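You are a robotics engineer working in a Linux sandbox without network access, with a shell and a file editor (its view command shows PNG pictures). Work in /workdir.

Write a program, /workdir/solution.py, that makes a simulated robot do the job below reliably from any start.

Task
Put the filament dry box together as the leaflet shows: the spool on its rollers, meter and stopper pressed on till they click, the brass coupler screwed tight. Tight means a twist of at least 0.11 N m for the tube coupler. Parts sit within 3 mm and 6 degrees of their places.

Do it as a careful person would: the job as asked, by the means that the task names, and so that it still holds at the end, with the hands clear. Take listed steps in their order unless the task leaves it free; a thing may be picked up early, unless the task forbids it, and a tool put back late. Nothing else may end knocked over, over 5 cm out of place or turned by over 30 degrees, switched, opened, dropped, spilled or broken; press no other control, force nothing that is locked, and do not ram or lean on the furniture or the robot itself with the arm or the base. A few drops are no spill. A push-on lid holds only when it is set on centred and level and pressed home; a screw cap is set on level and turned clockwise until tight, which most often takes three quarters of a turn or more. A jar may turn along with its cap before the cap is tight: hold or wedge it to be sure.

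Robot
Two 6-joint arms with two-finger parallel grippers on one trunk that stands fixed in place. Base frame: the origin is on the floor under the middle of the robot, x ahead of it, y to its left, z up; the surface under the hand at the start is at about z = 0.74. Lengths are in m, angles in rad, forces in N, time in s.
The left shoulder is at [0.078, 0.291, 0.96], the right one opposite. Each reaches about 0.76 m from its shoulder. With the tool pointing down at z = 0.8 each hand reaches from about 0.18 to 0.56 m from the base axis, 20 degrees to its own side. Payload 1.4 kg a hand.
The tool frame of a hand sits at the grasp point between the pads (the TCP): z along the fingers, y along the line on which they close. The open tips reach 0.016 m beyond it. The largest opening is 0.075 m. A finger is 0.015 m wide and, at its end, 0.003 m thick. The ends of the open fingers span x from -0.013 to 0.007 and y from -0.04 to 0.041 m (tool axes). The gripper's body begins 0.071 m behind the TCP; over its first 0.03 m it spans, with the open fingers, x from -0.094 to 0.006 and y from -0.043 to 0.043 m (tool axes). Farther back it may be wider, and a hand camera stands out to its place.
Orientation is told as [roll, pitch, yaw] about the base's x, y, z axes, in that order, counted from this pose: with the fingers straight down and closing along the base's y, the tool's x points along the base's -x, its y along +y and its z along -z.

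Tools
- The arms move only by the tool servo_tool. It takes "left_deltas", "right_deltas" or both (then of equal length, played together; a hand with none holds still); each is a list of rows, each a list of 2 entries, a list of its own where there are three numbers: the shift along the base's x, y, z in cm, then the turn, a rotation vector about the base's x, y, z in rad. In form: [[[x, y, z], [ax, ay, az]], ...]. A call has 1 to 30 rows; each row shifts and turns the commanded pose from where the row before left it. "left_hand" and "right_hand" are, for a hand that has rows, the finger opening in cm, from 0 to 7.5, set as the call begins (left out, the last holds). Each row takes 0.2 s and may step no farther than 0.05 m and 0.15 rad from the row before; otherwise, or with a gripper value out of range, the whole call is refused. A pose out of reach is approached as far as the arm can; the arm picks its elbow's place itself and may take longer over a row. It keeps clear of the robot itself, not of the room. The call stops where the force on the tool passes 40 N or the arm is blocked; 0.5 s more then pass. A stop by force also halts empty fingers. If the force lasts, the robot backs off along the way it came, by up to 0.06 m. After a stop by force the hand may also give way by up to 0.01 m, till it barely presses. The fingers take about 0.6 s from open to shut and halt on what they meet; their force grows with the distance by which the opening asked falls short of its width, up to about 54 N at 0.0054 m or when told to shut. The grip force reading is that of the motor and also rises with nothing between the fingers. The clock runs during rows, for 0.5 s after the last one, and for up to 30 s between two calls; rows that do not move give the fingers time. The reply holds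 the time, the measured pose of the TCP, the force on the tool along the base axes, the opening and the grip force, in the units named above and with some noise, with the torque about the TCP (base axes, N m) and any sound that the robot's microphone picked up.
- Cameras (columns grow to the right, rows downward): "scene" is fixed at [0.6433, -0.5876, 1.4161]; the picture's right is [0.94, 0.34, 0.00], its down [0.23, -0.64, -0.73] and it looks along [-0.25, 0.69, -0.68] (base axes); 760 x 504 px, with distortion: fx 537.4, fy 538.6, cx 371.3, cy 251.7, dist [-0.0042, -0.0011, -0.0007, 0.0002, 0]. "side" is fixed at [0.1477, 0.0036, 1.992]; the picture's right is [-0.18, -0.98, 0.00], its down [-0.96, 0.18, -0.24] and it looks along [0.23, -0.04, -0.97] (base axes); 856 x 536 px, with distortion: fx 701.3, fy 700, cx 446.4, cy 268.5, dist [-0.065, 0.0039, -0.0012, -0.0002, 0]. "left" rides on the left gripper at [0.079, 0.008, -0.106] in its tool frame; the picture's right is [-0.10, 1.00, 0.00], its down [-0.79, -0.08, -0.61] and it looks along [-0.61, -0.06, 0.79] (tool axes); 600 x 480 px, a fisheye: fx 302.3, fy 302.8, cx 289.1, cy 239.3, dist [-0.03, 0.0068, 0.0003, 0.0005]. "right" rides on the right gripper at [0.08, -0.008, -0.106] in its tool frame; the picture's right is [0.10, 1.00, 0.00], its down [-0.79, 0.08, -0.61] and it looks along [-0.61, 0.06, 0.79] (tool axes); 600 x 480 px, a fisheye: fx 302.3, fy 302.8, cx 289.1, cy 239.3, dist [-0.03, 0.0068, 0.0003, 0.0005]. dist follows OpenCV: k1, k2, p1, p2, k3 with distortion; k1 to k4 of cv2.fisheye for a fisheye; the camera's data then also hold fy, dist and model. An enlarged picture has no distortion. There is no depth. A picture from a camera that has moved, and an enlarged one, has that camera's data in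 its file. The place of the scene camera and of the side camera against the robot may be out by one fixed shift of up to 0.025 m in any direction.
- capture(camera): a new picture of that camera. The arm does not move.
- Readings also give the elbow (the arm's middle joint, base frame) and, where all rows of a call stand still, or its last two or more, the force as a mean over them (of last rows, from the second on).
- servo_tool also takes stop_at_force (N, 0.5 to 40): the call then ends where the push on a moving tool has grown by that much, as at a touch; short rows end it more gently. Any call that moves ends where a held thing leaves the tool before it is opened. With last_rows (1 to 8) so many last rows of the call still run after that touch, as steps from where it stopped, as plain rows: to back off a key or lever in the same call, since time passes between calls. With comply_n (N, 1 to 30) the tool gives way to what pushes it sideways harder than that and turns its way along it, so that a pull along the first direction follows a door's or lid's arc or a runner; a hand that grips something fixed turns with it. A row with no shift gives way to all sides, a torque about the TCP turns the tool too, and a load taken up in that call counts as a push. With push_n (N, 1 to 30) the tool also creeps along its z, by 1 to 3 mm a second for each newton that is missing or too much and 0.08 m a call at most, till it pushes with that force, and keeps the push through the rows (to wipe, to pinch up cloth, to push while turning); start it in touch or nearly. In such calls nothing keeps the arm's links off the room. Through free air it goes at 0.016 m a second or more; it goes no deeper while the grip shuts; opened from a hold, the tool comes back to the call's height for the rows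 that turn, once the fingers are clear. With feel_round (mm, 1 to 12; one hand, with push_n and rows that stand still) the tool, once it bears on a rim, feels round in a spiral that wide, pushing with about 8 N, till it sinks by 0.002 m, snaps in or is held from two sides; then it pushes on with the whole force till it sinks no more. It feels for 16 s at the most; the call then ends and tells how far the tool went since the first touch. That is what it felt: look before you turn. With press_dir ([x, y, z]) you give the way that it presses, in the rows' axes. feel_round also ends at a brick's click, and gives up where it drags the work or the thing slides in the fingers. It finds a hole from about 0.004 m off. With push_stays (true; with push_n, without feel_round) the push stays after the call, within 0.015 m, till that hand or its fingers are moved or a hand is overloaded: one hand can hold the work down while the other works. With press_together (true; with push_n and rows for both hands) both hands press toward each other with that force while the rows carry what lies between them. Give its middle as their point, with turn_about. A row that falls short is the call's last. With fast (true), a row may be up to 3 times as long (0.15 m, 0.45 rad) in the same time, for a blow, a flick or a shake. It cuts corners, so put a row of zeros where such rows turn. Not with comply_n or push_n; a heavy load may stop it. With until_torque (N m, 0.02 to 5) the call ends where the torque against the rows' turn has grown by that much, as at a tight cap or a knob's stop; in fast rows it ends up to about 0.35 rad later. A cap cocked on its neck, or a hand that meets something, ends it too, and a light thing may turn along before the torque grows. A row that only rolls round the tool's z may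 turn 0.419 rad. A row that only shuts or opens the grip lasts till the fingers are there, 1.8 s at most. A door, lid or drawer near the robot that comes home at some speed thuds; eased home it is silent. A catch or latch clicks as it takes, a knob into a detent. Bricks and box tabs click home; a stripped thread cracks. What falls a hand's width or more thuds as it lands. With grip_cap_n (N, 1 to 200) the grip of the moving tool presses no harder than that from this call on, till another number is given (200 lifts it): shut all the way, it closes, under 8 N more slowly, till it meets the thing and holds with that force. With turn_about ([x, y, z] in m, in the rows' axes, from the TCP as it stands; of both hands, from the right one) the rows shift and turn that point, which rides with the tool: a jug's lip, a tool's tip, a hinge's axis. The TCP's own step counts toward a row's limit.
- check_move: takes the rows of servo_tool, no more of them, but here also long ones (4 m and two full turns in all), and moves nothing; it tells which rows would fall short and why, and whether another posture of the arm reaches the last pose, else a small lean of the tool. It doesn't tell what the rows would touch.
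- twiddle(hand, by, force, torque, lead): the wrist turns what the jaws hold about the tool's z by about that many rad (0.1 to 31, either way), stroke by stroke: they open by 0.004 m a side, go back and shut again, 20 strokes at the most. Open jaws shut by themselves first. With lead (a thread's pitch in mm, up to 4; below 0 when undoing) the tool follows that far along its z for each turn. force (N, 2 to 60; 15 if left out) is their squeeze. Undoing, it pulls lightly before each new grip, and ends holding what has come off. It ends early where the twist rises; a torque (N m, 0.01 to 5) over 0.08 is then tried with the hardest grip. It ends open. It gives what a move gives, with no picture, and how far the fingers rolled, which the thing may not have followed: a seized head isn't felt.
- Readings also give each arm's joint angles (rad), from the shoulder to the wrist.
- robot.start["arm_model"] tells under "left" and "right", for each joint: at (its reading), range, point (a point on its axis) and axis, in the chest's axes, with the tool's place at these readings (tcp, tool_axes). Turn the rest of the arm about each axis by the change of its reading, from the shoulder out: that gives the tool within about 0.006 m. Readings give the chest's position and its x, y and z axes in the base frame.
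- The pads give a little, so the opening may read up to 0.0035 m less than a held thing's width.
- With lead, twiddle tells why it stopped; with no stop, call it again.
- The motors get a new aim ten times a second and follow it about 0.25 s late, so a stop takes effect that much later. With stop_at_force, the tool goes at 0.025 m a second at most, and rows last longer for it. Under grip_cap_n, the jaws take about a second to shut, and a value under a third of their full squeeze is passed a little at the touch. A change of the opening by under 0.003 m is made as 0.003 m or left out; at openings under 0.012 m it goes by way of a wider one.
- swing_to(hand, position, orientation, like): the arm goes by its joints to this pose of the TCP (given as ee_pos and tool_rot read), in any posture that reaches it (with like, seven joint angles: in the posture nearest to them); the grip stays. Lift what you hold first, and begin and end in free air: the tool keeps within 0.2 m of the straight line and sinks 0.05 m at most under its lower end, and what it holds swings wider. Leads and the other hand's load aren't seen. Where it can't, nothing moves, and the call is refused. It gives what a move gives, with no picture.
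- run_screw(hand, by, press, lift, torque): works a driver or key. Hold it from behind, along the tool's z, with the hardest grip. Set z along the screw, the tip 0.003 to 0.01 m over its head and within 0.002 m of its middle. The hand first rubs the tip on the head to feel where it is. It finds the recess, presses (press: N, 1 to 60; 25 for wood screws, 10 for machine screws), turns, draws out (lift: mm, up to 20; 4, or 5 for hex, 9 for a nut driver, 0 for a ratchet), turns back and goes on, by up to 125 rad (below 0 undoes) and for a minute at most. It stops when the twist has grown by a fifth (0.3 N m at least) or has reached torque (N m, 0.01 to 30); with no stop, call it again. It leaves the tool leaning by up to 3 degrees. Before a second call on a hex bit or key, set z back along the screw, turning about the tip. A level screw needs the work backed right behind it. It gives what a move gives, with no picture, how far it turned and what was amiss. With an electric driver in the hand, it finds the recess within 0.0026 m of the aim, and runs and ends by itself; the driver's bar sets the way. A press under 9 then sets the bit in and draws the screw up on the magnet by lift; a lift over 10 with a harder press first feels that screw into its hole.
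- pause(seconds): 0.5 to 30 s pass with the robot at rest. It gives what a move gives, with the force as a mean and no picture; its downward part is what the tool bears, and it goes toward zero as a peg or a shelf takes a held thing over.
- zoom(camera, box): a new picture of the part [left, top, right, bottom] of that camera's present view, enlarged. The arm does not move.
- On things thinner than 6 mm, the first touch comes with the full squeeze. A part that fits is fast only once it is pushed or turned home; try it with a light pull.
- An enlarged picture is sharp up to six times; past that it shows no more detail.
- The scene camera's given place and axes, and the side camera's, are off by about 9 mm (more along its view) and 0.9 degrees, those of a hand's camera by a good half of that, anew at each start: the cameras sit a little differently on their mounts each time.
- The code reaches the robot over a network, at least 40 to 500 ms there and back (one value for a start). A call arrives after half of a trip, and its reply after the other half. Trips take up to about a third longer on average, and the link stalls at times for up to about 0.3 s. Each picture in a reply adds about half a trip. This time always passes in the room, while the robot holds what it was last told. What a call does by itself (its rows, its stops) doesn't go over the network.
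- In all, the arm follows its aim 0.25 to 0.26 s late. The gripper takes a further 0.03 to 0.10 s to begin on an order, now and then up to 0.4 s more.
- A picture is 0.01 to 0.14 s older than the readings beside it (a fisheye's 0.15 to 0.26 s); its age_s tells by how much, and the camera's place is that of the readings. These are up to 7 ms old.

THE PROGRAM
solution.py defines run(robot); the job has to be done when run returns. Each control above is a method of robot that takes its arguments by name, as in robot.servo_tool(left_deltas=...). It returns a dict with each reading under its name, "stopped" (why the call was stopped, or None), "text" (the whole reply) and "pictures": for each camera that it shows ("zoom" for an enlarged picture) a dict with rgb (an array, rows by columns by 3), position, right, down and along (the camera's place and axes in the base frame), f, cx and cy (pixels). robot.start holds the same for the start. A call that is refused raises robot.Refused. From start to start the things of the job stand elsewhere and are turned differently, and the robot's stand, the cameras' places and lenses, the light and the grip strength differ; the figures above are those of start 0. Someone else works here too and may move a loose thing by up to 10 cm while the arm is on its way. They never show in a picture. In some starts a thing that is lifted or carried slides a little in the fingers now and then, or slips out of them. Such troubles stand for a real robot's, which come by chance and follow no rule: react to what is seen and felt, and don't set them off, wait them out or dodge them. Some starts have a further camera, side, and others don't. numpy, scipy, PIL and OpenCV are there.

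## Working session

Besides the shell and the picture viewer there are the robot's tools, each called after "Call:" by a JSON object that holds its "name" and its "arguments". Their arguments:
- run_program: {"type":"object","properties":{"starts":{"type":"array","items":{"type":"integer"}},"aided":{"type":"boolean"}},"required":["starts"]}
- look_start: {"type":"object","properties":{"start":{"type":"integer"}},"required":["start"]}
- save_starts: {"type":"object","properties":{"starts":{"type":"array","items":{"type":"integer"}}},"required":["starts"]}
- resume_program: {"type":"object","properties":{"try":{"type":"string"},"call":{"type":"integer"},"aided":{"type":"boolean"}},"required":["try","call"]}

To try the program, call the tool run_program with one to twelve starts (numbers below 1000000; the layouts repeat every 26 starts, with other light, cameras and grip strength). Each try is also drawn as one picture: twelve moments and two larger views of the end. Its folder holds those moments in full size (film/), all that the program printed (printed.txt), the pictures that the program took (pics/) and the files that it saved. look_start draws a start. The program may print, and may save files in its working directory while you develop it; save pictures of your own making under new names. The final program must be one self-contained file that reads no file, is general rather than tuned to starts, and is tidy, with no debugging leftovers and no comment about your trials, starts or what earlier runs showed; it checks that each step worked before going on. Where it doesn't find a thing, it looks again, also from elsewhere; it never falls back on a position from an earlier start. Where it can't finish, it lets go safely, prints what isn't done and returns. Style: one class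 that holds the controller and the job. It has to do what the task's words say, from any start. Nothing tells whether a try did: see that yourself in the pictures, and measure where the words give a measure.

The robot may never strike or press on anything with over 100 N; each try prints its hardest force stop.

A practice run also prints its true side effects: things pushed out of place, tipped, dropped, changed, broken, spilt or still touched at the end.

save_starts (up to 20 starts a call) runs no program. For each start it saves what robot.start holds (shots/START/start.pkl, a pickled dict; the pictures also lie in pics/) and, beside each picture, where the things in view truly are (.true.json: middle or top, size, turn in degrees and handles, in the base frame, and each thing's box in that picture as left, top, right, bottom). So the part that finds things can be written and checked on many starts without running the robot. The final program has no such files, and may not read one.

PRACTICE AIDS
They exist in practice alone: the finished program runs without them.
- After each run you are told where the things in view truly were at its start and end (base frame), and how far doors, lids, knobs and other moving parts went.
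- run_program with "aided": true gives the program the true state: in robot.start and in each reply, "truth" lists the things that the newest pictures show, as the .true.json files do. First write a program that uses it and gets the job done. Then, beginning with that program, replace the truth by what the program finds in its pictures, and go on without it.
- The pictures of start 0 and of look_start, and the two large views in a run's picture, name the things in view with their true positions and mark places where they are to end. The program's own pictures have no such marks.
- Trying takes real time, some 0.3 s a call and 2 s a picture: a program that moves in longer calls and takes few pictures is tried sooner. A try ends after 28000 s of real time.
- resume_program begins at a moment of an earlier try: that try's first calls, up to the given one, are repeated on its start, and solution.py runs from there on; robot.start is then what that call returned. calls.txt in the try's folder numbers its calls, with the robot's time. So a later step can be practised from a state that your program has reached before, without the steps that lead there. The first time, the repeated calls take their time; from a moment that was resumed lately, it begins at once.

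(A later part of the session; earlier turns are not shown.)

```bash
cd /workdir && cat src/i_hands.py
```

```text
    # ------------------------------------------------------------ choosing a grasp

    def effort(self, arm, tools, openings, solids, rise, margin=0.06):
        """Cost of each tool pose for coming in along the fingers and for lifting from there; inf where it can't be."""
        stops = [tools, tools @ shift(-Z * 0.02), tools @ shift(-Z * STANDOFF), shift(Z * rise / 2) @ tools, shift(Z * rise) @ tools]
        joints = joints_for(arm, np.array(stops))
        rooms, gap = joint_room(joints), np.full(len(tools), -1.0)
        for opening in np.unique(openings):
            chosen = (rooms.min(0) > margin) & (openings == opening) & (tools[:, 2, 2] < 0.1)
            if chosen.any():
                gaps = arm_clearance(arm, joints[:, chosen].reshape(-1, 6), hand_balls(opening), solids)
                gap[chosen] = gaps.reshape(len(stops), -1).min(0)
        cost = np.full(len(tools), np.inf)
        good = gap > (margin - 0.06) / 15
        blind = ~in_sight((stops[2][good] @ arm.mount)[:, :3, 3], tools[good, :3, 3] + Z * 0.015, solids)
        cost[good] = (np.arccos(np.clip(-tools[good, 2, 2], -1, 1)) ** 2 + 2 * tools[good, 2, 1] ** 2 + 0.8 * blind
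                      + 4 * np.maximum(0.25 - rooms[0, good], 0) + 120 * np.maximum(0.006 - gap[good], 0))
        return cost

    def best_turns(self, arm, thing, frames, grips, stage, solids, margin=0.06):
        """For each grip, the least cost of having a part so in one of some frames, and the pose that has it.

        stage is "take", "leave" or "seat". A screw's seat costs less where the hand can turn it on for long.
        """
        poses = np.concatenate([frame @ thing.kind.turns for frame in frames])
        tools = poses[None] @ grips.tools[:, None]
        openings = np.minimum(grips.widths + SPARE / (1 if stage == "take" else 2), OPEN)
        rise = thing.kind.looks[0] if stage == "seat" else self.lift_for(thing, frames[0])
        costs = self.effort(arm, tools.reshape(-1, 4, 4), np.repeat(openings, len(poses)), solids, rise, margin)
        costs = costs.reshape(tools.shape[:2])
        if stage == "seat" and thing.kind.name == "coupler":
            costs = np.minimum(np.maximum.accumulate([np.roll(costs, k, 1) for k in range(STROKE + 1)]), costs + 5).mean(0)
        return costs.min(1), poses[costs.argmin(1)]

    def lift_for(self, thing, frame):
        """How high a part is lifted before it is carried off: out of its seat, if it is there."""
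        carrier = self.things[SEATS[thing.kind.name][0]]
        return max(0.03, thing.kind.looks[0] * (length((inverse(carrier.pose) @ frame)[:2, 3]) < 0.06))

    def access(self, thing, frames, stage, *ignored):
        """For each arm and each grip of a part, the cost of having it so in one of some frames, and the best pose."""
        both = [self.best_turns(arm, thing, frames, thing.kind.grips, stage, self.obstacles(thing, *ignored)) for arm in self.arms]
        return Record(costs=np.array([costs for costs, _ in both]) + thing.kind.grips.costs / 2, poses=[poses for _, poses in both])

    def grounded(self, thing):
        """A thing's pose, raised if it seems to reach into what it lies on."""
        corners = carry(thing.pose, thing.kind.shape.corners)
        return shift(Z * np.clip(np.max(np.where(self.on_board(corners), BOARD, TABLE) - corners[:, 2]), 0, 0.008)) @ thing.pose

    def on_board(self, points, border=0.002):
        return (np.abs(carry(inverse(self.board.pose), points)[..., :2]) < self.board.kind.solids[0].half[:2] - border).all(-1)

    def joined(self, thing, taking, setting, carrier):
        """The cheapest way to take a part and to set it down with one grip."""
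        costs = taking.costs + setting.costs
        arm, k = np.unravel_index(costs.argmin(), costs.shape)
        return Record(thing=thing, arm=self.arms[arm], cost=costs[arm, k], width=thing.kind.grips.widths[k], carrier=carrier,
                      grip=inverse(self.grounded(thing)) @ taking.poses[arm][k] @ thing.kind.grips.tools[k],
                      seat=inverse(carrier.pose) @ setting.poses[arm][k])

    def places_aside(self, thing, *avoided):
        """Poses in which a part can stand on a bare place of the board, well away from the base and from some things."""
        spots = carry(self.board.pose, block(np.arange(-0.27, 0.28, 0.015), np.arange(-0.135, 0.14, 0.015), (0.006,)))
        solids = self.obstacles(thing)[len(FURNITURE) + len(self.unseen) + 1:]
        apart = np.min([length(spots - other.pose[:3, 3]) for other in (self.things["base"], *avoided)], 0)
        places = []
        for rest in thing.kind.stands:
            rest = shift(-Z * carry(rest, thing.kind.shape.corners)[:, 2].min()) @ rest
            outline = spots[:, None] + carry(rest, thing.kind.balls[:, :3]) * [1, 1, 0] + Z * 0.008
            room = np.min([(distance_to(solid, outline) - thing.kind.balls[:, 3]).min(1) for solid in solids], 0)
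            usable = (room > 0.015) & self.on_board(outline, thing.kind.balls[:, 3:] + 0.004).all(1)
            for side in (-0.15, 0, 0.15):
                merit = np.minimum(room, 0.06) + 0.5 * np.minimum(apart, 0.17) - 0.3 * length(spots[:, :2] - [0.36, side])
                place = shift(spots[np.where(usable, merit, -9).argmax()]) @ rest
                if usable.any() and not any(np.allclose(place, other, atol=0.04) for other in places):
                    places.append(place)
        return places

    def plan(self, thing):
        """The next move that brings a part nearer to its seat: there, to a better place, or of a thing in the way."""
        carrier, seats = self.free_seats(thing)
        seats = [carrier.pose @ seat for seat in seats]
        taking, seating = self.access(thing, [self.grounded(thing)], "take"), self.access(thing, seats, "seat")
        plans = [self.joined(thing, taking, seating, carrier)]
        if plans[0].cost > 1.5 * DETOUR and np.isfinite(taking.costs).any():
            stages = [self.access(thing, [place], "take") for place in self.places_aside(thing)]
            onward = [(stage.costs + seating.costs).min() + DETOUR for stage in stages]
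            for stage, cost in zip(stages, onward):
                plans.append(self.joined(thing, taking, stage, self.board))
                plans[-1].cost += min(cost, *((stage.costs + other.costs).min() + DETOUR + rest for other, rest in zip(stages, onward)))
        if not any(np.isfinite(plan.cost) for plan in plans):
            plans += self.clearings(thing, seats, taking, seating)
        best = min(plans, key=lambda plan: plan.cost)
        if not np.isfinite(best.cost):
            raise NoWay(f"no grasp for the {thing.name}")
        return best

    def clearings(self, thing, seats, taking, seating):
        """Moves that take a loose part out of the way of another."""
        plans = []
        for other in self.things.values():
            near = min(length(other.pose[:2, 3] - frame[:2, 3]) for frame in (thing.pose, *seats)) < 0.15 + other.kind.size / 2
            if near and other is not thing and other.kind.name in SEATS and other.carrier is None:
                freed = self.access(thing, [self.grounded(thing)], "take", other), self.access(thing, seats, "seat", other)
                if any(np.isfinite(now.costs).sum() > np.isfinite(before.costs).sum() for now, before in zip(freed, (taking, seating))):
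                    gripping = self.access(other, [self.grounded(other)], "take")
                    for place in self.places_aside(other, thing, other):
                        plans.append(self.joined(other, gripping, self.access(other, [place], "leave"), self.board))
                        plans[-1].cost += min((freed[0].costs + freed[1].costs).min(), 2 * DETOUR + freed[0].costs.min() + freed[1].costs.min())
        return plans

    # ------------------------------------------------------------ taking and setting down

    def take(self, plan):
        """Grasp a part as planned and lift it."""
        arm, thing = plan.arm, plan.thing
        self.choose(arm)
        self.travel(arm, joints_for(arm, self.grounded(thing) @ plan.grip @ shift(-Z * STANDOFF)), min(plan.width + SPARE, OPEN))
        if not self.refit(thing, self.close_up(arm, thing, 0.02), (0.004, 0.08), (9, 6, 4, 2, 1, 0.7)):
            raise self.missing(thing)
        arm.engaged = True
        self.glide(arm, thing.pose @ plan.grip @ shift(-Z * 0.022))
        self.settle(arm, thing.pose @ plan.grip @ shift(-Z * 0.022), within=(2 * MM, 4 * MM, 0.04), tries=3)
        self.glide(arm, thing.pose @ plan.grip, 0.006, fine=True)
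        self.refit(thing, self.close_up(arm, thing), (0.0015, 0.03))
        self.settle(arm, thing.pose @ plan.grip, within=(1.8 * MM, 1.5 * MM, 0.05), tries=3)
        self.clasp(arm, thing, plan.width, plan.grip)
        thing.carrier = None
        self.glide(arm, shift(Z * self.lift_for(thing, thing.pose)) @ true_tool(arm), 0.006)
        arm.engaged = False
        self.check_hold(arm)

    def clasp(self, arm, thing, width, grip):
        """Shut the fingers on a part: the pads centre it and turn it square to their faces."""
        self.grip(arm, 0, grip_cap_n=thing.kind.squeeze)
        if abs(arm.opening - width + MM) > 4 * MM:
            raise self.missing(thing, "was missed by the fingers")
        seen, planned = inverse(true_tool(arm)) @ thing.pose, inverse(grip)
        square = pose(swing(seen[:3, :3] @ planned[1, :3], Y)) @ shift(-PAD) @ seen
        arm.held, arm.width, arm.load = thing, arm.opening, thing.kind.weight
        arm.grasp = shift(PAD + Y * (planned[1, 3] - square[1, 3])) @ square

    def check_hold(self, arm):
        """See how the part sits in the fingers now."""
        thing = arm.held
        view = self.close_up(arm, thing)
        tool = true_tool(arm, view.joints)
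        lever = np.eye(6)
        lever[:3, 3:] = np.cross(np.eye(3), arm.grasp[:3, 3] - PAD).T
        spread = np.kron(np.eye(2), tool[:3, :3]) @ lever * [0.002, 0.0005, 0.002, 0.02, 0.1, 0.03]
        found = fit(thing.kind.shape, tool @ arm.grasp, [view], spread @ spread.T, (6, 4, 2, 1, 0.7, 0.5),
                    int(400 + 5000 * thing.kind.size), others=self.others(thing))
        if found.support >= SURE:
            arm.grasp, thing.pose = inverse(tool) @ found.pose, found.pose

    def pose_for(self, arm, frames, stage):
        """Of some frames and their like, the one that the held part can best be brought to."""
        held = Record(tools=inverse(arm.grasp)[None], widths=np.array([arm.width]))
        costs, poses = self.best_turns(arm, arm.held, frames, held, stage, self.obstacles(), 0.012)
        if not np.isfinite(costs[0]):
            raise NoWay(f"the {arm.held.name} can't be set down from this grasp")
        return poses[0]

    @staticmethod
    def over(arm, frame, height):
        """The tool's pose that holds its part at a height over a frame."""
        return shift(Z * height) @ frame @ inverse(arm.grasp)

    def line_up(self, arm, carrier, seat, heights):
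        """Take the held part down over its seat by stages, looking at both before each."""
        for height in [*heights, None]:
            self.check_hold(arm)
            view = self.look_at(arm, (carrier.pose @ seat)[:3, 3], 0.05 + arm.held.kind.size / 3)
            if not self.refit(carrier, view, (0.002, 0.01)):
                raise self.missing(carrier)
            if height is not None:
                arm.engaged = True
                self.glide(arm, self.over(arm, carrier.pose @ seat, height), 0.007)
        self.settle(arm, self.over(arm, carrier.pose @ seat, heights[-1]), self.foot_of(arm))

    @staticmethod
    def foot_of(arm):
        """The middle of the held part's lowest level, in the tool frame."""
        thing = arm.held
        middle = carry(thing.pose, thing.kind.shape.centre)
        return carry(inverse(true_tool(arm)), np.r_[middle[:2], carry(thing.pose, thing.kind.shape.corners)[:, 2].min()])

    def height_over(self, arm, frame):
        return arm.held.pose[2, 3] - frame[2, 3]

    def lower(self, arm, frame, beyond=0.004):
        """Let the held part down toward a frame in short steps, till it is there or bears on something."""
        for _ in range(8):
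            before = self.height_over(arm, frame)
            step = min(0.007, before + beyond)
            if step < 0.003:
                break
            self.glide(arm, self.over(arm, frame, before - step), 0.0036, fine=True, free=False)
            if before - self.height_over(arm, frame) < 0.4 * step:
                break

    def feel(self, arm, push, **options):
        """Feel the held part into the opening that it bears on, and push it down with a force."""
        self.send(arm, [arm.command] * 3, push_n=push, feel_round=4, press_dir=[0, 0, -1], **options)

    def release(self, arm):
        """Let go without a jolt, and draw the hand back."""
        arm.load = 0.0
        self.relax(arm)
        arm.held, arm.engaged = None, False
        self.grip(arm, arm.opening + SPARE / 2)
        self.back_off(arm, -true_tool(arm)[:3, 2] * STANDOFF)

    def back_off(self, arm, step):
        """Shift the tool by as much of a step as the arm can."""
        for share in (1, 0.75, 0.5, 0.25):
            with contextlib.suppress(NoWay):
                return self.glide(arm, shift(step * share) @ true_tool(arm), 0.008)

    def put_aside(self, arm, places):
        """Stand the held part on one of some places."""
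        thing, place = arm.held, self.pose_for(arm, places, "leave")
        self.travel(arm, joints_for(arm, self.over(arm, place, 0.03)))
        self.check_hold(arm)
        self.glide(arm, self.over(arm, place, 0.008), 0.006)
        self.lower(arm, place, 0.01)
        self.release(arm)
        if not self.refit(thing, self.close_up(arm, thing, 0.03), (0.004, 0.08), (9, 6, 4, 2, 1, 0.7)):
            raise self.missing(thing, "did not stay where it was put")
```

```bash
cd /workdir && cat src/j_job.py src/e_kinds.py
```

```text
    # ------------------------------------------------------------ the job

    def free_seats(self, thing):
        """The part's carrier, and those seats on it that no other part has taken."""
        name, seats = SEATS[thing.kind.name]
        carrier = self.things[name]
        taken = [other.pose[:3, 3] for other in self.things.values() if other.kind is thing.kind and other.carrier and other is not thing]
        return carrier, [seat for seat in seats if all(length((carrier.pose @ seat)[:3, 3] - place) > 0.02 for place in taken)]

    def seated(self, thing):
        """Whether a part lies in one of its seats, as nearly as a picture tells."""
        carrier, seats = self.free_seats(thing)
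        poses = np.concatenate([carrier.pose @ seat @ thing.kind.turns for seat in seats])
        centre = thing.kind.shape.centre
        offsets = carry_each(poses, centre[None])[:, 0] - carry(thing.pose, centre)
        angles = length(turn_of(poses @ inverse(thing.pose)))
        if len(thing.kind.turns) >= len(ROUND):
            angles = np.arccos(np.clip(poses[:, :3, 2] @ thing.pose[:3, 2], -1, 1))
        return np.any((length(offsets[:, :2]) < 4 * MM) & (np.abs(offsets[:, 2]) < 4.5 * MM) & (angles < 6 * DEG))

    def insert(self, arm, carrier, seat):
        """Put the held part into its seat, fasten it if it is of such a kind, and let go."""
        thing, looks = arm.held, arm.held.kind.looks
        seat = inverse(carrier.pose) @ self.pose_for(arm, [carrier.pose @ seat], "seat")
        self.travel(arm, joints_for(arm, self.over(arm, carrier.pose @ seat, looks[0])))
        heights = looks[1:]
        for _ in range(3):
            self.line_up(arm, carrier, seat, heights)
            if self.enter(arm, carrier.pose @ seat):
                break
            self.glide(arm, self.over(arm, carrier.pose @ seat, looks[-2]), 0.006)
            heights = looks[-1:]
        else:
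            raise Trouble(f"the {thing.name} doesn't go in")
        self.release(arm)
        view = self.close_up(arm, thing, 0.03)
        self.refit(carrier, view, (0.002, 0.01))
        if not self.refit(thing, view):
            raise self.missing(thing, "did not stay where it was put")

    def enter(self, arm, seat):
        """Take the held part home from just over its seat; returns whether it went in."""
        thing, entry = arm.held, arm.held.kind.looks[-1]
        self.lower(arm, seat)
        if thing.kind.name == "coupler":
            return self.screw(arm, seat)
        if thing.kind.name in PRESSED:
            return self.press(arm, seat)
        if self.height_over(arm, seat) > 0.005:
            self.feel(arm, 6)
        return self.height_over(arm, seat) < max(0.4 * entry, 0.006)

    def press(self, arm, seat):
        """Press the held part on till it clicks."""
        self.heard = ""
        self.grip(arm, 0, grip_cap_n=50)
        self.feel(arm, 30)
        arm.held.fast = "click" in self.heard
        return arm.held.fast

    def screw(self, arm, seat):
        """Set the held coupler on its thread and turn it clockwise, stroke by stroke, till it is tight."""
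        thing = arm.held
        self.feel(arm, 8)
        grip, width = inverse(arm.grasp), arm.width
        for _ in range(12):
            start, axis = true_tool(arm), shift(thing.pose[:3, 3])
            tools = axis @ spins(Z, -np.arange(4 * STROKE + 1) * 2.5 * DEG) @ inverse(axis) @ start
            free = np.isfinite(self.effort(arm, tools, np.full(len(tools), width + 0.008), self.obstacles(), 0.005, 0.02))
            tools = tools[:max(2, np.append(free, False).argmin())]
            path = joints_for(arm, shift(-Z * 0.002) @ tools) - joints_for(arm, start) + arm.joints
            if self.drive(arm, path[1:], free=False, until_torque=TWIST):
                thing.fast = True
                return True
            self.relax(arm)
            arm.held, home = None, shift(thing.pose[:3, 3] - axis[:3, 3]) @ start
            self.grip(arm, width + 0.008)
            self.drive(arm, path[::-3] + joints_for(arm, home) - path[0])
            self.settle(arm, home, within=(1.2 * MM, 1.2 * MM, 0.05), tries=3)
            thing.pose = home @ inverse(grip)
            self.clasp(arm, thing, width, grip)
        return False

    def clear_up(self):
        """Get the hands free and find what is lost."""
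        for arm in self.arms:
            if arm.held is not None:
                if arm.engaged:
                    self.back_off(arm, Z * self.lift_for(arm.held, arm.held.pose))
                    arm.engaged = False
                self.put_aside(arm, self.places_aside(arm.held))
            elif arm.engaged:
                self.release(arm)
        while self.lost:
            self.find(self.lost[0])
            self.lost.pop(0)

    def install(self, thing):
        for _ in range(8):
            try:
                self.clear_up()
                if thing.fast or self.seated(thing) and thing.kind.name not in FASTENED:
                    thing.carrier = self.free_seats(thing)[0]
                    return
                plan = self.plan(thing)
                self.take(plan)
                if plan.carrier is self.board:
                    self.put_aside(plan.arm, [self.board.pose @ plan.seat])
                else:
                    self.insert(plan.arm, plan.carrier, plan.seat)
            except Trouble as trouble:
                print(f"Trying again: {trouble}.")
        raise Trouble(f"the {thing.name} could not be fitted")


# ---------------------------------------------------------------- what is known of each kind of thing

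def upright_box(x, y, z):
    """A box from three (low, high) pairs in mm."""
    limits = np.array([x, y, z]) * MM
    return box(shift(limits.mean(1)), np.diff(limits)[:, 0] / 2)


def upright_drum(radius, z, centre=(0, 0)):
    return drum(shift(np.array([*centre, np.mean(z)]) * MM), radius * MM, (z[1] - z[0]) / 2 * MM)


def attitudes(tilts, yaws, axis=Y):
    """Ways to lie: each a tilt with the yaws that it may have, all in degrees."""
    return [(spin(axis * tilt * DEG), yaws) for tilt in tilts]


def filling(solid):
    """Balls (x, y, z, radius) that fill a box or drum."""
    radius = np.clip(solid.half.min() / 2, min(solid.half.min(), 5 * MM), 20 * MM)
    inner = solid.half - radius
    points = block(*(np.linspace(-half, half, int(np.ceil(half / radius / 0.9)) + 1) for half in inner))
    if solid.round:
        points[:, :2] *= np.minimum(1, inner[0] / np.maximum(length(points[:, :2]), 1e-9))[:, None]
    return np.c_[carry(solid.frame, points), np.full(len(points), radius)]


def kind(name, paints, voxel, rests, solids):
    """paints: the colours it is searched by; voxel: the search's grain in mm; rests: how it may lie;
    solids: the room it takes up."""
    balls = np.concatenate([filling(solid) for solid in solids])
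    return Record(name=name, shape=SHAPES[name], paints=paints, voxel=voxel * MM, rests=rests, solids=solids, balls=balls,
                  core=np.random.default_rng(0).choice(balls[:, :3], 30), size=length(SHAPES[name].high - SHAPES[name].low))


HALF_TURN, FULL_TURN, FLAT = range(0, 180, 15), range(0, 360, 15), attitudes([0], [0])
KINDS = {k.name: k for k in (
    kind("base", ["teal"], 10, attitudes([0], range(0, 180, 9)),
         [upright_box((-102, 102), (-48, 48), (0, 7)), upright_box((-95, 95), (31, 40), (0, 29)),
          upright_box((-95, 95), (-40, -31), (0, 29)), upright_box((62, 94), (-31, 31), (0, 24)),
          upright_box((-94, -62), (-31, 31), (0, 24))]),
    kind("hood", ["teal"], 10, attitudes([0], range(0, 360, 9)),
         [upright_box((-99, 99), (-44, 44), (0, 143)), upright_box((-22, 22), (-7, 7), (140, 167)),
          upright_drum(24.3, (140, 149.3), (-62, 0)), upright_drum(5, (140, 151), (46, -22)),
          upright_drum(5, (140, 151), (76, 16))]),
    kind("leaflet", ["paper"], 10, attitudes([0], range(-40, 41, 4)),
         [box(pose(turn(Y * LEAFLET_SLANT), (0.078, 0, 0.127)), (0.005, 0.21, 0.15)), upright_box((60, 230), (-210, 210), (0, 100))]),
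    kind("basket", ["paper"], 10, attitudes([0], range(0, 180, 9)),
         [upright_box((-149, 149), (-119, 119), (0, 63)), upright_box((-115, 115), (-80, 80), (0, 100))]),
    kind("board", ["lit grey", "pale"], 10, attitudes([0], range(0, 360, 3)),
         [upright_box((-285, 285), (-150, 150), (0, 6)), upright_box((147, 243), (-110, -42), (0, 8.5)),
          upright_box((147, 243), (-110, -101), (0, 18)), upright_box((147, 243), (-51, -42), (0, 18)),
          upright_box((156, 244), (50, 110), (0, 12)), upright_box((156, 172), (50, 110), (0, 21)),
          upright_box((228, 244), (50, 110), (0, 21)), upright_box((-600, -310), (-150, 150), (0, 48))]),
    kind("spool", ["purple", "lit card"], 7, attitudes([90], HALF_TURN) + attitudes([70, 52, 35], FULL_TURN) + FLAT,
         [upright_drum(60, (-22, 22))]),
    kind("cartridge", ["lit grey", "lit granule"], 4,
         attitudes([0, 90], HALF_TURN) + attitudes([30, 62], FULL_TURN) + attitudes([90], HALF_TURN, X),
         [upright_box((-11, 11), (-25, 25), (-29, 29))]),
    kind("roller", ["lit white"], 4, attitudes([90], HALF_TURN) + FLAT,
         [upright_drum(8, (-36.5, 36.5)), upright_drum(10.5, (24, 29.6)), upright_drum(10.5, (-29.6, -24))]),
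    kind("meter", ["black", "lit display"], 4, attitudes([0], range(0, 180, 20)), [upright_drum(20.5, (-8, 8))]),
    kind("stopper", ["red"], 4, FLAT + attitudes([90], range(0, 360, 30)), [upright_drum(8.5, (-7.7, 7.7))]),
    kind("coupler", ["brass", "blue"], 4, FLAT + attitudes([100], range(0, 360, 30)),
         [upright_drum(11, (-9, 2.3)), upright_drum(7, (0, 9))]),
)}

PAD = np.array([1, 0, 10.5]) * MM        # where the pads bear on a small thing, in the tool frame


def grips(*families):
    """Tool poses in a part's frame. Each family is (point between the pads in mm, closing axis, the fingers'
    direction, pitches about the closing axis in degrees, width in mm, cost)."""
    tools, widths, costs = [], [], []
    for point, closing, fingers, pitches, width, cost in families:
        upright = pose(np.c_[np.cross(closing, fingers), closing, fingers], np.array(point) * MM)
        tools += [upright @ spin(Y * pitch * DEG) @ shift(-PAD) for pitch in pitches]
        widths += [width * MM] * len(pitches)
        costs += [cost] * len(pitches)
    return Record(tools=np.array(tools), widths=np.array(widths), costs=np.array(costs, float))


def handling(name, squeeze, weight, looks, turns, stands, grips):
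    """squeeze and weight in N; looks: the heights over its seat at which the part is lined up, in mm, the last just
    before it enters; turns: its symmetries; stands: the attitudes in which it may be put aside."""
    vars(KINDS[name]).update(squeeze=squeeze, weight=weight, looks=np.array(looks) * MM, turns=np.array(turns),
                             stands=stands, grips=grips)


def yawed(step, span=180, attitude=np.eye(4)):
    return [each @ attitude for each in spins(Z, np.arange(0, span, step) * DEG)]


ON_SIDE, ROUND = spin(Y * np.pi / 2), yawed(10, 360)
ROUND_BOTH_WAYS = ROUND + yawed(10, 360, spin(X * np.pi))
SLIGHT, STEEP = range(-40, 41, 10), range(-70, 71, 10)
handling("roller", 20, 0.2, (32, 20), ROUND_BOTH_WAYS, yawed(45, 180, ON_SIDE),
         grips(*[((1, 0, z), Y, -X, STEEP, 16, abs(z) / 40) for z in (-10, 0, 10)]))
handling("cartridge", 20, 0.4, (32, 19), [np.eye(4)] + [spin(axis * np.pi) for axis in (X, Y, Z)],
         yawed(45) + yawed(45, 180, ON_SIDE),
         grips(*[((0, 0, z), X, -Z, STEEP, 22, cost) for z, cost in ((12, 0), (19, 0.3))],
               *[((0, 0, z), Y, -Z, STEEP, 50, cost) for z, cost in ((12, 0.15), (19, 0.45))]))
handling("spool", 30, 3.0, (40, 26, 11), ROUND_BOTH_WAYS, yawed(45, 180, ON_SIDE),
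         grips(*[((r, 0, 0), Z, -X, range(-45, 46, 15), 44, cost) for r, cost in ((33, 0), (45, 0.5))]))
handling("hood", 30, 2.5, (146, 136, 75, 36, 25), [np.eye(4)], yawed(45, 360),
         grips(*[((0, 0, 153), axis * s, -Z, range(-50, 51, 5), width, cost)
                 for axis, width, cost in ((X, 44, 0), (Y, 14, 1)) for s in (-1, 1)]))
handling("meter", 25, 0.2, (21, 9), [np.eye(4)], yawed(120, 360),
         grips(*[((0, 0, 5), each[:3, 0], -Z, SLIGHT, 41, 0) for each in ROUND]))
handling("stopper", 25, 0.05, (23, 11), ROUND, [np.eye(4)] + yawed(90, 360, ON_SIDE), grips(((0, 0, 1.5), Y, -Z, STEEP, 17, 0)))
handling("coupler", 20, 0.2, (23, 11), ROUND, [np.eye(4)], grips(((0, 0, -0.5), Y, -Z, STEEP, 21.6, 0)))


def seats(*places, attitude=np.eye(4)):
    return [shift(np.array(place) * MM) @ attitude for place in places]


# Where each kind of part belongs: the thing that carries it, and its poses in that thing's frame.
SEATS = {
    "roller": ("base", seats((-36, 0, 22), (36, 0, 22), attitude=spin(X * np.pi / 2))),
    "cartridge": ("base", seats((-78, 0, 36.5), (78, 0, 36.5))),
    "spool": ("base", seats((0, 0, 79), attitude=spin(X * np.pi / 2))),
    "hood": ("base", seats((0, 0, 7.5)) + seats((0, 0, 7.5), attitude=spin(Z * np.pi))),
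    "stopper": ("hood", seats((46, -22, 150.7))),
    "meter": ("hood", seats((-62, 0, 151))),
    "coupler": ("hood", seats((76, 16, 152))),
}

PRESSED = ("stopper", "meter")
FASTENED = (*PRESSED, "coupler")
TWIST = 0.16        # N m, a safe margin over tight

FURNITURE = [upright_box((-1000, 2000), (-2000, 2000), (0, 740)),       # the table
             upright_box((-100, 162), (-420, 420), (790, 860)),         # the robot's stand, its mast and the arms' feet
             upright_drum(45, (850, 1600), (-30, 0)), upright_drum(65, (850, 1050), (60, 300)),
             upright_drum(65, (850, 1050), (60, -300))]
UNSEEN = [upright_box((150, 1000), (-1000, 1000), (700, 920)), upright_box((590, 1000), (-1000, 1000), (700, 1020))]
WORK_AREA = np.array([[0.16, -0.72], [0.76, 0.46]])
```

```bash
cd /workdir && cat src/h_survey.py src/d_arms.py
```

```text
    def others(self, thing):
        """The shapes and poses of all things but one."""
        return [(other.kind.shape, other.pose) for other in self.things.values() if other is not thing]

    def shift_to(self, thing, frame):
        """Note a new pose of a thing, and so of the parts that sit on it."""
        for rider in self.things.values():
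            if rider.carrier is thing:
                self.shift_to(rider, frame @ inverse(thing.pose) @ rider.pose)
        thing.pose = frame

    def close_up(self, arm, thing, margin=0.012):
        model = thing.kind.shape
        return self.look_at(arm, carry(thing.pose, model.centre), 0.42 * length(model.high - model.low) + margin)

    def refit(self, thing, view, spread=(0.003, 0.04), reaches=(6, 4, 2, 1, 0.7)):
        """Refine a thing's pose from one view; returns False if the view shows that it is not there."""
        found = fit(thing.kind.shape, thing.pose, [view], np.repeat(spread, 3), reaches, int(400 + 5000 * thing.kind.size),
                    others=self.others(thing))
        if found.support >= SURE:
            self.shift_to(thing, found.pose)
        return found.support >= SURE or found.seen < 0.12

    # ------------------------------------------------------------ finding things

    def viewpoints(self, arm, points, distances, count=2500):
        """Random free postures in which the hand's camera looks down at one of the points, with the camera's poses."""
        draw = self.random.uniform
        targets = points[self.random.integers(len(points), size=count)]
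        bearing = np.arctan2(targets[:, 1] - arm.foot[1, 3], targets[:, 0] - arm.foot[0, 3])
        tools = (spins(Z, bearing) @ spins(Y, draw(-0.8, 0.3, count)) @ spins(X, draw(-0.4, 0.4, count))
                 @ spins(Z, draw(-1.9, 1.9, count)) @ spin(Y * np.pi))
        rays = sight_lines(arm.lens, draw((0.3, 0.15), (0.7, 0.4), (count, 2)) * arm.size) * draw(*distances, (count, 1))
        tools[:, :3, 3] = targets - (tools[:, :3, :3] @ carry(arm.mount, rays)[..., None])[..., 0]
        joints = joints_for(arm, tools)
        good = (joint_room(joints) > 0.07) & (tools[:, 2, 3] > 0.83)
        good[good] = arm_clearance(arm, joints[good], self.balls_of(arm, OPEN), self.obstacles()) > PADDING
        return joints[good], tools[good] @ arm.mount

    def sight_quality(self, arm, cameras, points):
        """For each camera pose, how well it shows each point: 0 if hidden, 1 from straight above at 0.3 m."""
        pixels = np.clip(project(arm.lens, carry_each(np.linalg.inv(cameras), points)), 0, arm.size - 1).astype(int)
        solids = [solid for solid in self.obstacles() if all(solid is not space for space in self.unseen)]
        offsets = cameras[:, None, :3, 3] - points
        steep = unit(offsets)[..., 2]
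        return (arm.sight[pixels[..., 1], pixels[..., 0]] * in_sight(cameras[:, None, :3, 3], points, solids)
                * (steep > 0.6) * steep * 0.3 / length(offsets))

    def vantage(self, arm, spots, wanted, distances, bonus=None):
        """Go where the hand's camera best shows the wanted spots; returns how much each is wanted after that."""
        joints, cameras = self.viewpoints(arm, spots[wanted > 0.3 * np.median(wanted)], distances)
        quality = self.sight_quality(arm, cameras, spots)
        gain = quality @ wanted
        gain = gain / max(gain.max(initial=0), 1e-9) - 0.1 * np.abs(joints - arm.joints).max(1)
        for best in np.argsort(-gain - (bonus(joints, cameras) if bonus else 0))[:5]:
            with contextlib.suppress(NoWay):
                self.travel(arm, joints[best], OPEN)
                return wanted * (1 - 0.6 * np.minimum(quality[best], 1))
        raise NoWay(f"no place for the {arm.name} hand to look from")

    def survey(self):
        """Look over the table with both hands, learn the arms' errors from the base, and find every thing."""
        spots, wanted = spots_in(np.array([[0.19, -0.55], [0.7, 0.41]]), 0.05), 1.0
        for arm in self.arms[::-1]:
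            self.choose(arm)
            arm.sight = cv2.erode(open_sight(self.picture(arm)), np.ones((25, 25)), borderValue=0)
            own_side, own_fingers = np.where(spots[:, 1] * arm.side > -0.17, 1, 0.05), []
            for step in range(12):
                known = [s.joints for s in self.sightings if s.arm is arm]
                if len(known) >= 6 and step >= 7:
                    break
                bonus = functools.partial(self.new_look_at_base, arm, known) if len(known) < 6 else None
                wanted = self.vantage(arm, spots, wanted * own_side, (0.33, 0.47), bonus) / own_side
                if step < 2:
                    own_fingers.append(self.picture(arm, [190, 160, 390, 360]))
                    self.sight_fingers(arm, own_fingers)
                self.views.append(self.picture(arm))
                self.sight_base(self.views[-1])
            self.park(arm)
            self.views = [self.posed(view) for view in self.views]
            self.identify("hood")
        if "base" not in self.things:
            raise Trouble("the base was not found")
        for name in ("leaflet", "spool", "basket", "meter", "stopper", "coupler", "roller 1", "roller 2", "cartridge 1", "cartridge 2", "board"):
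            self.identify(name)
        self.board, self.unseen = self.things.pop("board"), []

    def new_look_at_base(self, arm, known, joints, cameras):
        """What it is worth to see the base from postures unlike the known ones."""
        base = self.things.get("base")
        outline = carry(base.pose if base else standing([0.46, -0.04, BOARD]), block((-0.1, 0.1), (-0.05, 0.05), (0.031,)))
        novelty = np.min([length((joints - q) * [2, 1, 1, 1, 2, 0.6]) for q in known] + [np.full(len(joints), 1.5)], 0)
        return self.sight_quality(arm, cameras, outline).all(1) * (0.3 + 0.5 * novelty)

    def identify(self, name):
        """Take the best candidate in the survey's views for a thing."""
        kind = KINDS[name.split()[0]]
        self.things.pop(name, None)
        found = candidates(kind, self.views, WORK_AREA, [TABLE + 0.003 * (kind.size < LARGE)], self.things.values())
        if found:
            self.things[name] = Record(name=name, kind=kind, pose=found[0].pose, carrier=None, fast=False)
            self.orient(self.things[name], self.views)

    def orient(self, thing, views):
        """Tell which way round the meter lies: its display is blank in the lower left corner."""
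        if thing.kind.name == "meter":
            corner, lighter = block(np.linspace(-11, -4, 8), np.linspace(-6, -2.5, 4), (8,)) * MM, 0
            for view in best_views(views, carry(thing.pose, thing.kind.core), self.others(thing), 3):
                pixels = project(view.lens, carry(inverse(view.pose) @ thing.pose, [corner, corner * [-1, -1, 1]]))
                blank, written = cv2.remap(blurred(view, 0.7), pixels.astype(np.float32), None, cv2.INTER_LINEAR).mean((1, 2))
                lighter += blank - written
            thing.pose = thing.pose @ spin(Z * np.pi * (lighter < 0))

    def find(self, thing):
        """Look for a thing that isn't where it was: round that place first, then all over the table."""
        kind, place, views = thing.kind, thing.pose[:3, 3], []
        rest = [other for other in self.things.values() if other is not thing and not rides_on(other, thing)]
        for radius, count in ((0.14, 4), (0.24, 4), (1, 10)):
            area = np.clip([place[:2] - radius, place[:2] + radius], *WORK_AREA)
            spots = spots_in(area, min(radius / 4, 0.05))
            wanted = 1 / (0.5 + length(spots - place) / radius)
            self.unseen = [upright_box(*area.T / MM, (700, (BOARD + min(kind.size, 0.175)) / MM))]
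            tops = [carry(other.pose, other.kind.shape.corners)[:, 2].max() for other in rest
                    if other.kind.name != "leaflet" and length(other.pose[:2, 3] - place[:2]) < radius + other.kind.size / 2]
            for arm in sorted(self.arms, key=lambda arm: -arm.side * place[1])[:1 if radius < 0.2 else 2]:
                self.choose(arm)
                for _ in range(count if radius < 0.2 else count // 2):
                    wanted = self.vantage(arm, spots, wanted, (0.22, 0.33) if radius < 0.2 else (0.3, 0.45))
                    views.append(self.picture(arm))
            for top in (0, max(tops, default=0)):
                levels = np.arange(TABLE + 0.003, max(top + 0.005, BOARD), 2.5 * kind.voxel)
                found = candidates(kind, views, area, levels, rest)
                if found and found[0].score > (LIKELY if radius < 1 else 0.7 * LIKELY):
                    self.shift_to(thing, found[0].pose)
                    self.orient(thing, views)
                    self.unseen, thing.carrier = [], None
                    return
        raise Trouble(f"the {thing.name} was not found")

    def sight_base(self, view):
        """Use a view of the base, where it shows well, to refine the calibration."""
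        base, arm = self.things.get("base"), view.arm
        guesses = [base.pose] if base else []
        if not any(s.arm is arm for s in self.sightings):
            guesses += [g.pose for g in distinct(search(KINDS["base"], [view], WORK_AREA, [BOARD]), 0.04, 0.3)[:3]]
        fits = [fit(SHAPES["base"], guess, [view], [0.03] * 3 + [0.1] * 3, (25, 15, 8, 4, 2, 1, 1)) for guess in guesses]
        found = max(fits, key=lambda f: f.support, default=None)
        if found is None or found.support < 0.42 or found.seen < 0.2:
            return found
        if base is None:
            base = self.things["base"] = Record(name="base", kind=KINDS["base"], pose=found.pose, carrier=None, fast=False)
        if found.pose[:3, 0] @ base.pose[:3, 0] < 0:
            found.pose = found.pose @ spin(Z * np.pi)
        self.sightings.append(Record(arm=arm, joints=view.joints, from_tool=arm.mount @ inverse(view.pose) @ found.pose))
        errors, base.pose = calibrate(self.arms, self.sightings, base.pose)
        for each, values in zip(self.arms, errors):
            each.errors = values
        return found


# ---------------------------------------------------------------- kinematics

# Joint axes and their offsets from the joint before: swivel, shoulder, elbow, wrist pitch, wrist side, roll.
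LINKS = ((Z, (0, 0, 0)), (Y, (0.02, 0, 0)), (Y, (0, 0, 0.264)), (Y, (-0.06, 0, 0.245)), (-X, (0, 0, 0.074)), (Z, (0, 0, 0)))
TOOL_OFFSET = np.array([0.044, 0, 0.1663])
UPPER_ARM, FOREARM, ELBOW_CRANK = 0.264, np.hypot(0.245, 0.06), np.arctan2(0.06, 0.245)
JOINT_LOW = np.array([-2.2, -1.0, ELBOW_CRANK + 0.25, -1.535, -1.535, -2.059])
JOINT_HIGH = np.array([2.2, 2.05, 2.9, 1.535, 1.535, 2.059])
FRICTION_LAG = np.array([10, 24, 15, 13, 16, 14]) * 1e-3      # how far a joint trails its command
STIFFNESS = np.array([80, 80, 80, 12, 10, 10])               # N m per rad
BACKLASH = np.array([3.3, 0, 0, 0, 2.1, 1.5]) * 1e-3
# Expected size of an arm's errors: joint zeros, sag, the foot's pose, the tool's pose.
ERROR_SPREAD = np.repeat([0.03, 0.04, 0.007, 0.012, 0.002, 0.005], [6, 4, 3, 3, 3, 3])


def link_frames(joints):
    """Frames of the six links and of the tool, relative to the arm's foot; joints may be a stack."""
    frames = [np.eye(4)]
    for k, (axis, offset) in enumerate(LINKS):
        frames.append(frames[-1] @ shift(offset) @ spins(axis, joints[..., k]))
    return frames[1:] + [frames[-1] @ shift(TOOL_OFFSET)]


def solve_joints(tool):
    """Joint angles for tool poses relative to the arm's foot (nan where out of reach)."""
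    x, z = tool[..., :3, 0], tool[..., :3, 2]
    wrist = tool[..., :3, 3] - TOOL_OFFSET[0] * x - TOOL_OFFSET[2] * z
    swivel = np.arctan2(wrist[..., 1], wrist[..., 0])
    level = np.swapaxes(spins(Z, swivel)[..., :3, :3], -1, -2)
    x, z, wrist = (np.moveaxis((level @ v[..., None])[..., 0], -1, 0) for v in (x, z, wrist))
    pitch, side = np.arctan2(z[0], z[2]) % (2 * np.pi), np.arcsin(np.clip(z[1], -1, 1))
    out = wrist[0] - LINKS[1][1][0] - LINKS[4][1][2] * np.sin(pitch)
    up = wrist[2] - LINKS[4][1][2] * np.cos(pitch)
    cosine = (out ** 2 + up ** 2 - UPPER_ARM ** 2 - FOREARM ** 2) / (2 * UPPER_ARM * FOREARM)
    bend = np.where(np.abs(cosine) < 1, np.arccos(np.clip(cosine, -1, 1)), np.nan)
    shoulder = np.arctan2(out, up) - np.arctan2(FOREARM * np.sin(bend), UPPER_ARM + FOREARM * np.cos(bend))
    roll = np.arctan2(x[1] * np.cos(side) - (x[0] * np.sin(pitch) + x[2] * np.cos(pitch)) * np.sin(side),
                      x[0] * np.cos(pitch) - x[2] * np.sin(pitch))
    elbow = bend + ELBOW_CRANK
    return np.stack([swivel, shoulder, elbow, pitch - shoulder - elbow, side, roll], -1)


def joint_errors(errors, joints):
    """How far the links stand from their readings: zero offsets, and sag in proportion to gravity's lever."""
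    slopes = np.cumsum(joints[..., 1:4], -1) - [0, ELBOW_CRANK, 0]
    levers = np.cumsum((np.sin(slopes) * [UPPER_ARM, FOREARM, 0.14])[..., ::-1], -1)[..., ::-1]
    sideways = -0.07 * np.sin(joints[..., 4:5]) * np.cos(slopes[..., 2:])
    still = np.zeros_like(sideways)
    return errors[:6] + np.concatenate([still, errors[6:9] * levers, -errors[9] * sideways, still], -1)


def true_frames(arm, joints, errors=None):
    """Where the links and the tool of an arm really are, by its calibration."""
    errors = arm.errors if errors is None else errors
    frames = [nudged(arm.foot, errors[10:16]) @ f for f in link_frames(joints + joint_errors(errors, joints))]
    return frames[:-1] + [frames[-1] @ nudged(np.eye(4), errors[16:])]


def true_tool(arm, joints=None):
    return true_frames(arm, arm.joints if joints is None else joints)[-1]


def joints_for(arm, tool):
    """The joint angles at which the tool really has the given poses."""
    ideal = solve_joints(inverse(nudged(arm.foot, arm.errors[10:16])) @ tool @ inverse(nudged(np.eye(4), arm.errors[16:])))
    return ideal - joint_errors(arm.errors, ideal - arm.errors[:6])


def joint_room(joints):
    """Distance from the nearest joint limit, negative where a pose is out of reach."""
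    return np.nan_to_num(np.minimum(joints - JOINT_LOW, JOINT_HIGH - joints).min(-1), nan=-1)


def tool_slopes(arm, joints, point):
    """Motion of a point that rides with the tool, and the tool's turn, per joint angle."""
    frames = true_frames(arm, joints)
    axes = [frame[:3, :3] @ axis for frame, (axis, _) in zip(frames, LINKS)]
    return np.array([np.r_[np.cross(axis, point - frame[:3, 3]), axis] for frame, axis in zip(frames, axes)]).T


def calibrate(arms, sightings, landmark):
    """Errors of the arms, and the pose of a landmark, that best explain how the hand cameras saw it."""
    size = len(ERROR_SPREAD)
    state = np.concatenate([arm.errors for arm in arms] + [np.zeros(6)])
    level = between(landmark, standing([*landmark[:2, 3], BOARD], heading(landmark)))
    expected = np.r_[np.zeros(size * len(arms)), level]
    spread = np.concatenate([ERROR_SPREAD] * len(arms) + [[1, 1, 0.003, 0.012, 0.012, 1]])

    def gaps(values):
        place, result = nudged(landmark, values[-6:]), np.zeros((len(sightings), 6))
        for k, arm in enumerate(arms):
            own = [i for i, s in enumerate(sightings) if s.arm is arm]
            if own:
                tools = true_frames(arm, np.array([sightings[i].joints for i in own]), values[k * size:(k + 1) * size])[-1]
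                seen = tools @ np.array([sightings[i].from_tool for i in own])
                result[own] = np.c_[seen[:, :3, 3] - place[:3, 3], turn_of(seen @ inverse(place))]
        return result / np.repeat([0.0009, 0.004], 3)

    for _ in range(4):
        now = gaps(state)
        weight = np.repeat(1 / (1 + (now ** 2).sum(1) / (4 * np.median((now ** 2).sum(1)) + 12)), 6)
        slopes = np.stack([(gaps(state + 1e-6 * e) - now).ravel() for e in np.eye(len(state))], 1) / 1e-6
        state = state - np.linalg.solve(slopes.T @ (slopes * weight[:, None]) + np.diag(spread ** -2),
                                        slopes.T @ (now.ravel() * weight) + (state - expected) / spread ** 2)
    return [state[k * size:(k + 1) * size] for k in range(len(arms))], nudged(landmark, state[-6:])


# ---------------------------------------------------------------- clearance

FAR = 0.03      # clearances beyond this are not told apart


def box(frame, half_sizes):
    return Record(frame=frame, half=np.array(half_sizes, float), round=False)


def drum(frame, radius, half_height):
    return Record(frame=frame, half=np.array([radius, radius, half_height], float), round=True)


def placed(solids, frame):
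    return [Record(frame=frame @ solid.frame, half=solid.half, round=solid.round) for solid in solids]


def distance_to(solid, points):
    """Signed distance from points to a box or drum."""
    local = carry(inverse(solid.frame), points)
    if solid.round:
        beyond = np.stack([length(local[..., :2]), np.abs(local[..., 2])], -1) - solid.half[1:]
    else:
        beyond = np.abs(local) - solid.half
    return length(np.maximum(beyond, 0)) + np.minimum(beyond.max(-1), 0)


def clearance(balls, radii, solids):
    """For each set of balls (sets, balls, 3), the least gap to the solids."""
    gaps = np.full(balls.shape[:2], FAR)
    x, y, z = (np.ascontiguousarray(balls[..., k]) for k in range(3))
    for solid in solids:
        centre, extent = solid.frame[:3, 3], np.abs(solid.frame[:3, :3]) @ solid.half + FAR
        near = np.nonzero((np.abs(z - centre[2]) < extent[2] + radii) & (np.abs(x - centre[0]) < extent[0] + radii)
                          & (np.abs(y - centre[1]) < extent[1] + radii))
        gaps[near] = np.minimum(gaps[near], distance_to(solid, balls[near]) - radii[near[1]])
    return gaps.min(1)


def in_sight(eyes, points, solids):
    """Whether the lines from eyes to points pass the solids' bounding boxes."""
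    free = np.ones(np.broadcast(eyes, points).shape[:-1], bool)
    for solid in solids:
        start, end = carry(inverse(solid.frame), eyes), carry(inverse(solid.frame), points)
        planes = np.array([(side * solid.half - start) / (end - start + 1e-9) for side in (-1, 1)])
        free &= np.maximum(planes.min(0).max(-1), 0) > np.minimum(planes.max(0).min(-1), 1)
    return free


def hand_balls(opening):
    """Balls (x, y, z, radius) in the tool frame that fill the hand; the farther from the tips, the more padded."""
    balls = [(88, 0, -118, 32)] + [(x, 0, -122, 14) for x in (0, 20, 40, 60)] + [(-44, 0, z, 38) for z in (-105, -135, -165)]
    balls += [(x, y, -76, 18) for x in (-84, -57, -31, -4) for y in (-40, -13, 13, 40)]
    for z, back, thickness, count in ((14.5, -5.5, 3, 3), (9, -10, 4, 4), (2, -17, 5, 4), (-6, -24, 7, 4), (-16, -34, 10, 4),
                                      (-28, -53, 15, 4), (-40, -78, 21, 5), (-55, -97, 29, 5)):
        radius = thickness / 2
        balls += [(x, side * (opening / 2 / MM + radius), z, radius + max(0, -z) / 20)
                  for x in np.linspace(back + radius, 6.5 - radius, count) for side in (-1, 1)]
    return np.array(balls) * MM


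def arm_clearance(arm, joints, balls, solids):
    """Least gap between the solids and an arm whose tool carries the given balls, for a stack of joint angles."""
    frames = true_frames(arm, joints)
    forearm = np.array([(-0.06, 0, 0.1), (-0.06, 0, 0.17), (-0.06, 0, 0.245)])
    wrist = np.array([(0, 0, 0.04), (-0.06, 0, 0.074)])
    centres = np.concatenate([carry_each(frames[-1], balls[:, :3]), carry_each(frames[2], forearm),
                              carry_each(frames[3], wrist)], 1)
    return clearance(centres, np.r_[balls[:, 3], [0.05] * 5], solids)


def strides(start, end, size):
    """Evenly spaced joint angles from just after start to end, no joint moving by more than size at a time."""
    count = max(1, int(np.ceil(np.abs(end - start).max() / size)))
    return start + (end - start) * (np.arange(1, count + 1) / count)[:, None]
```

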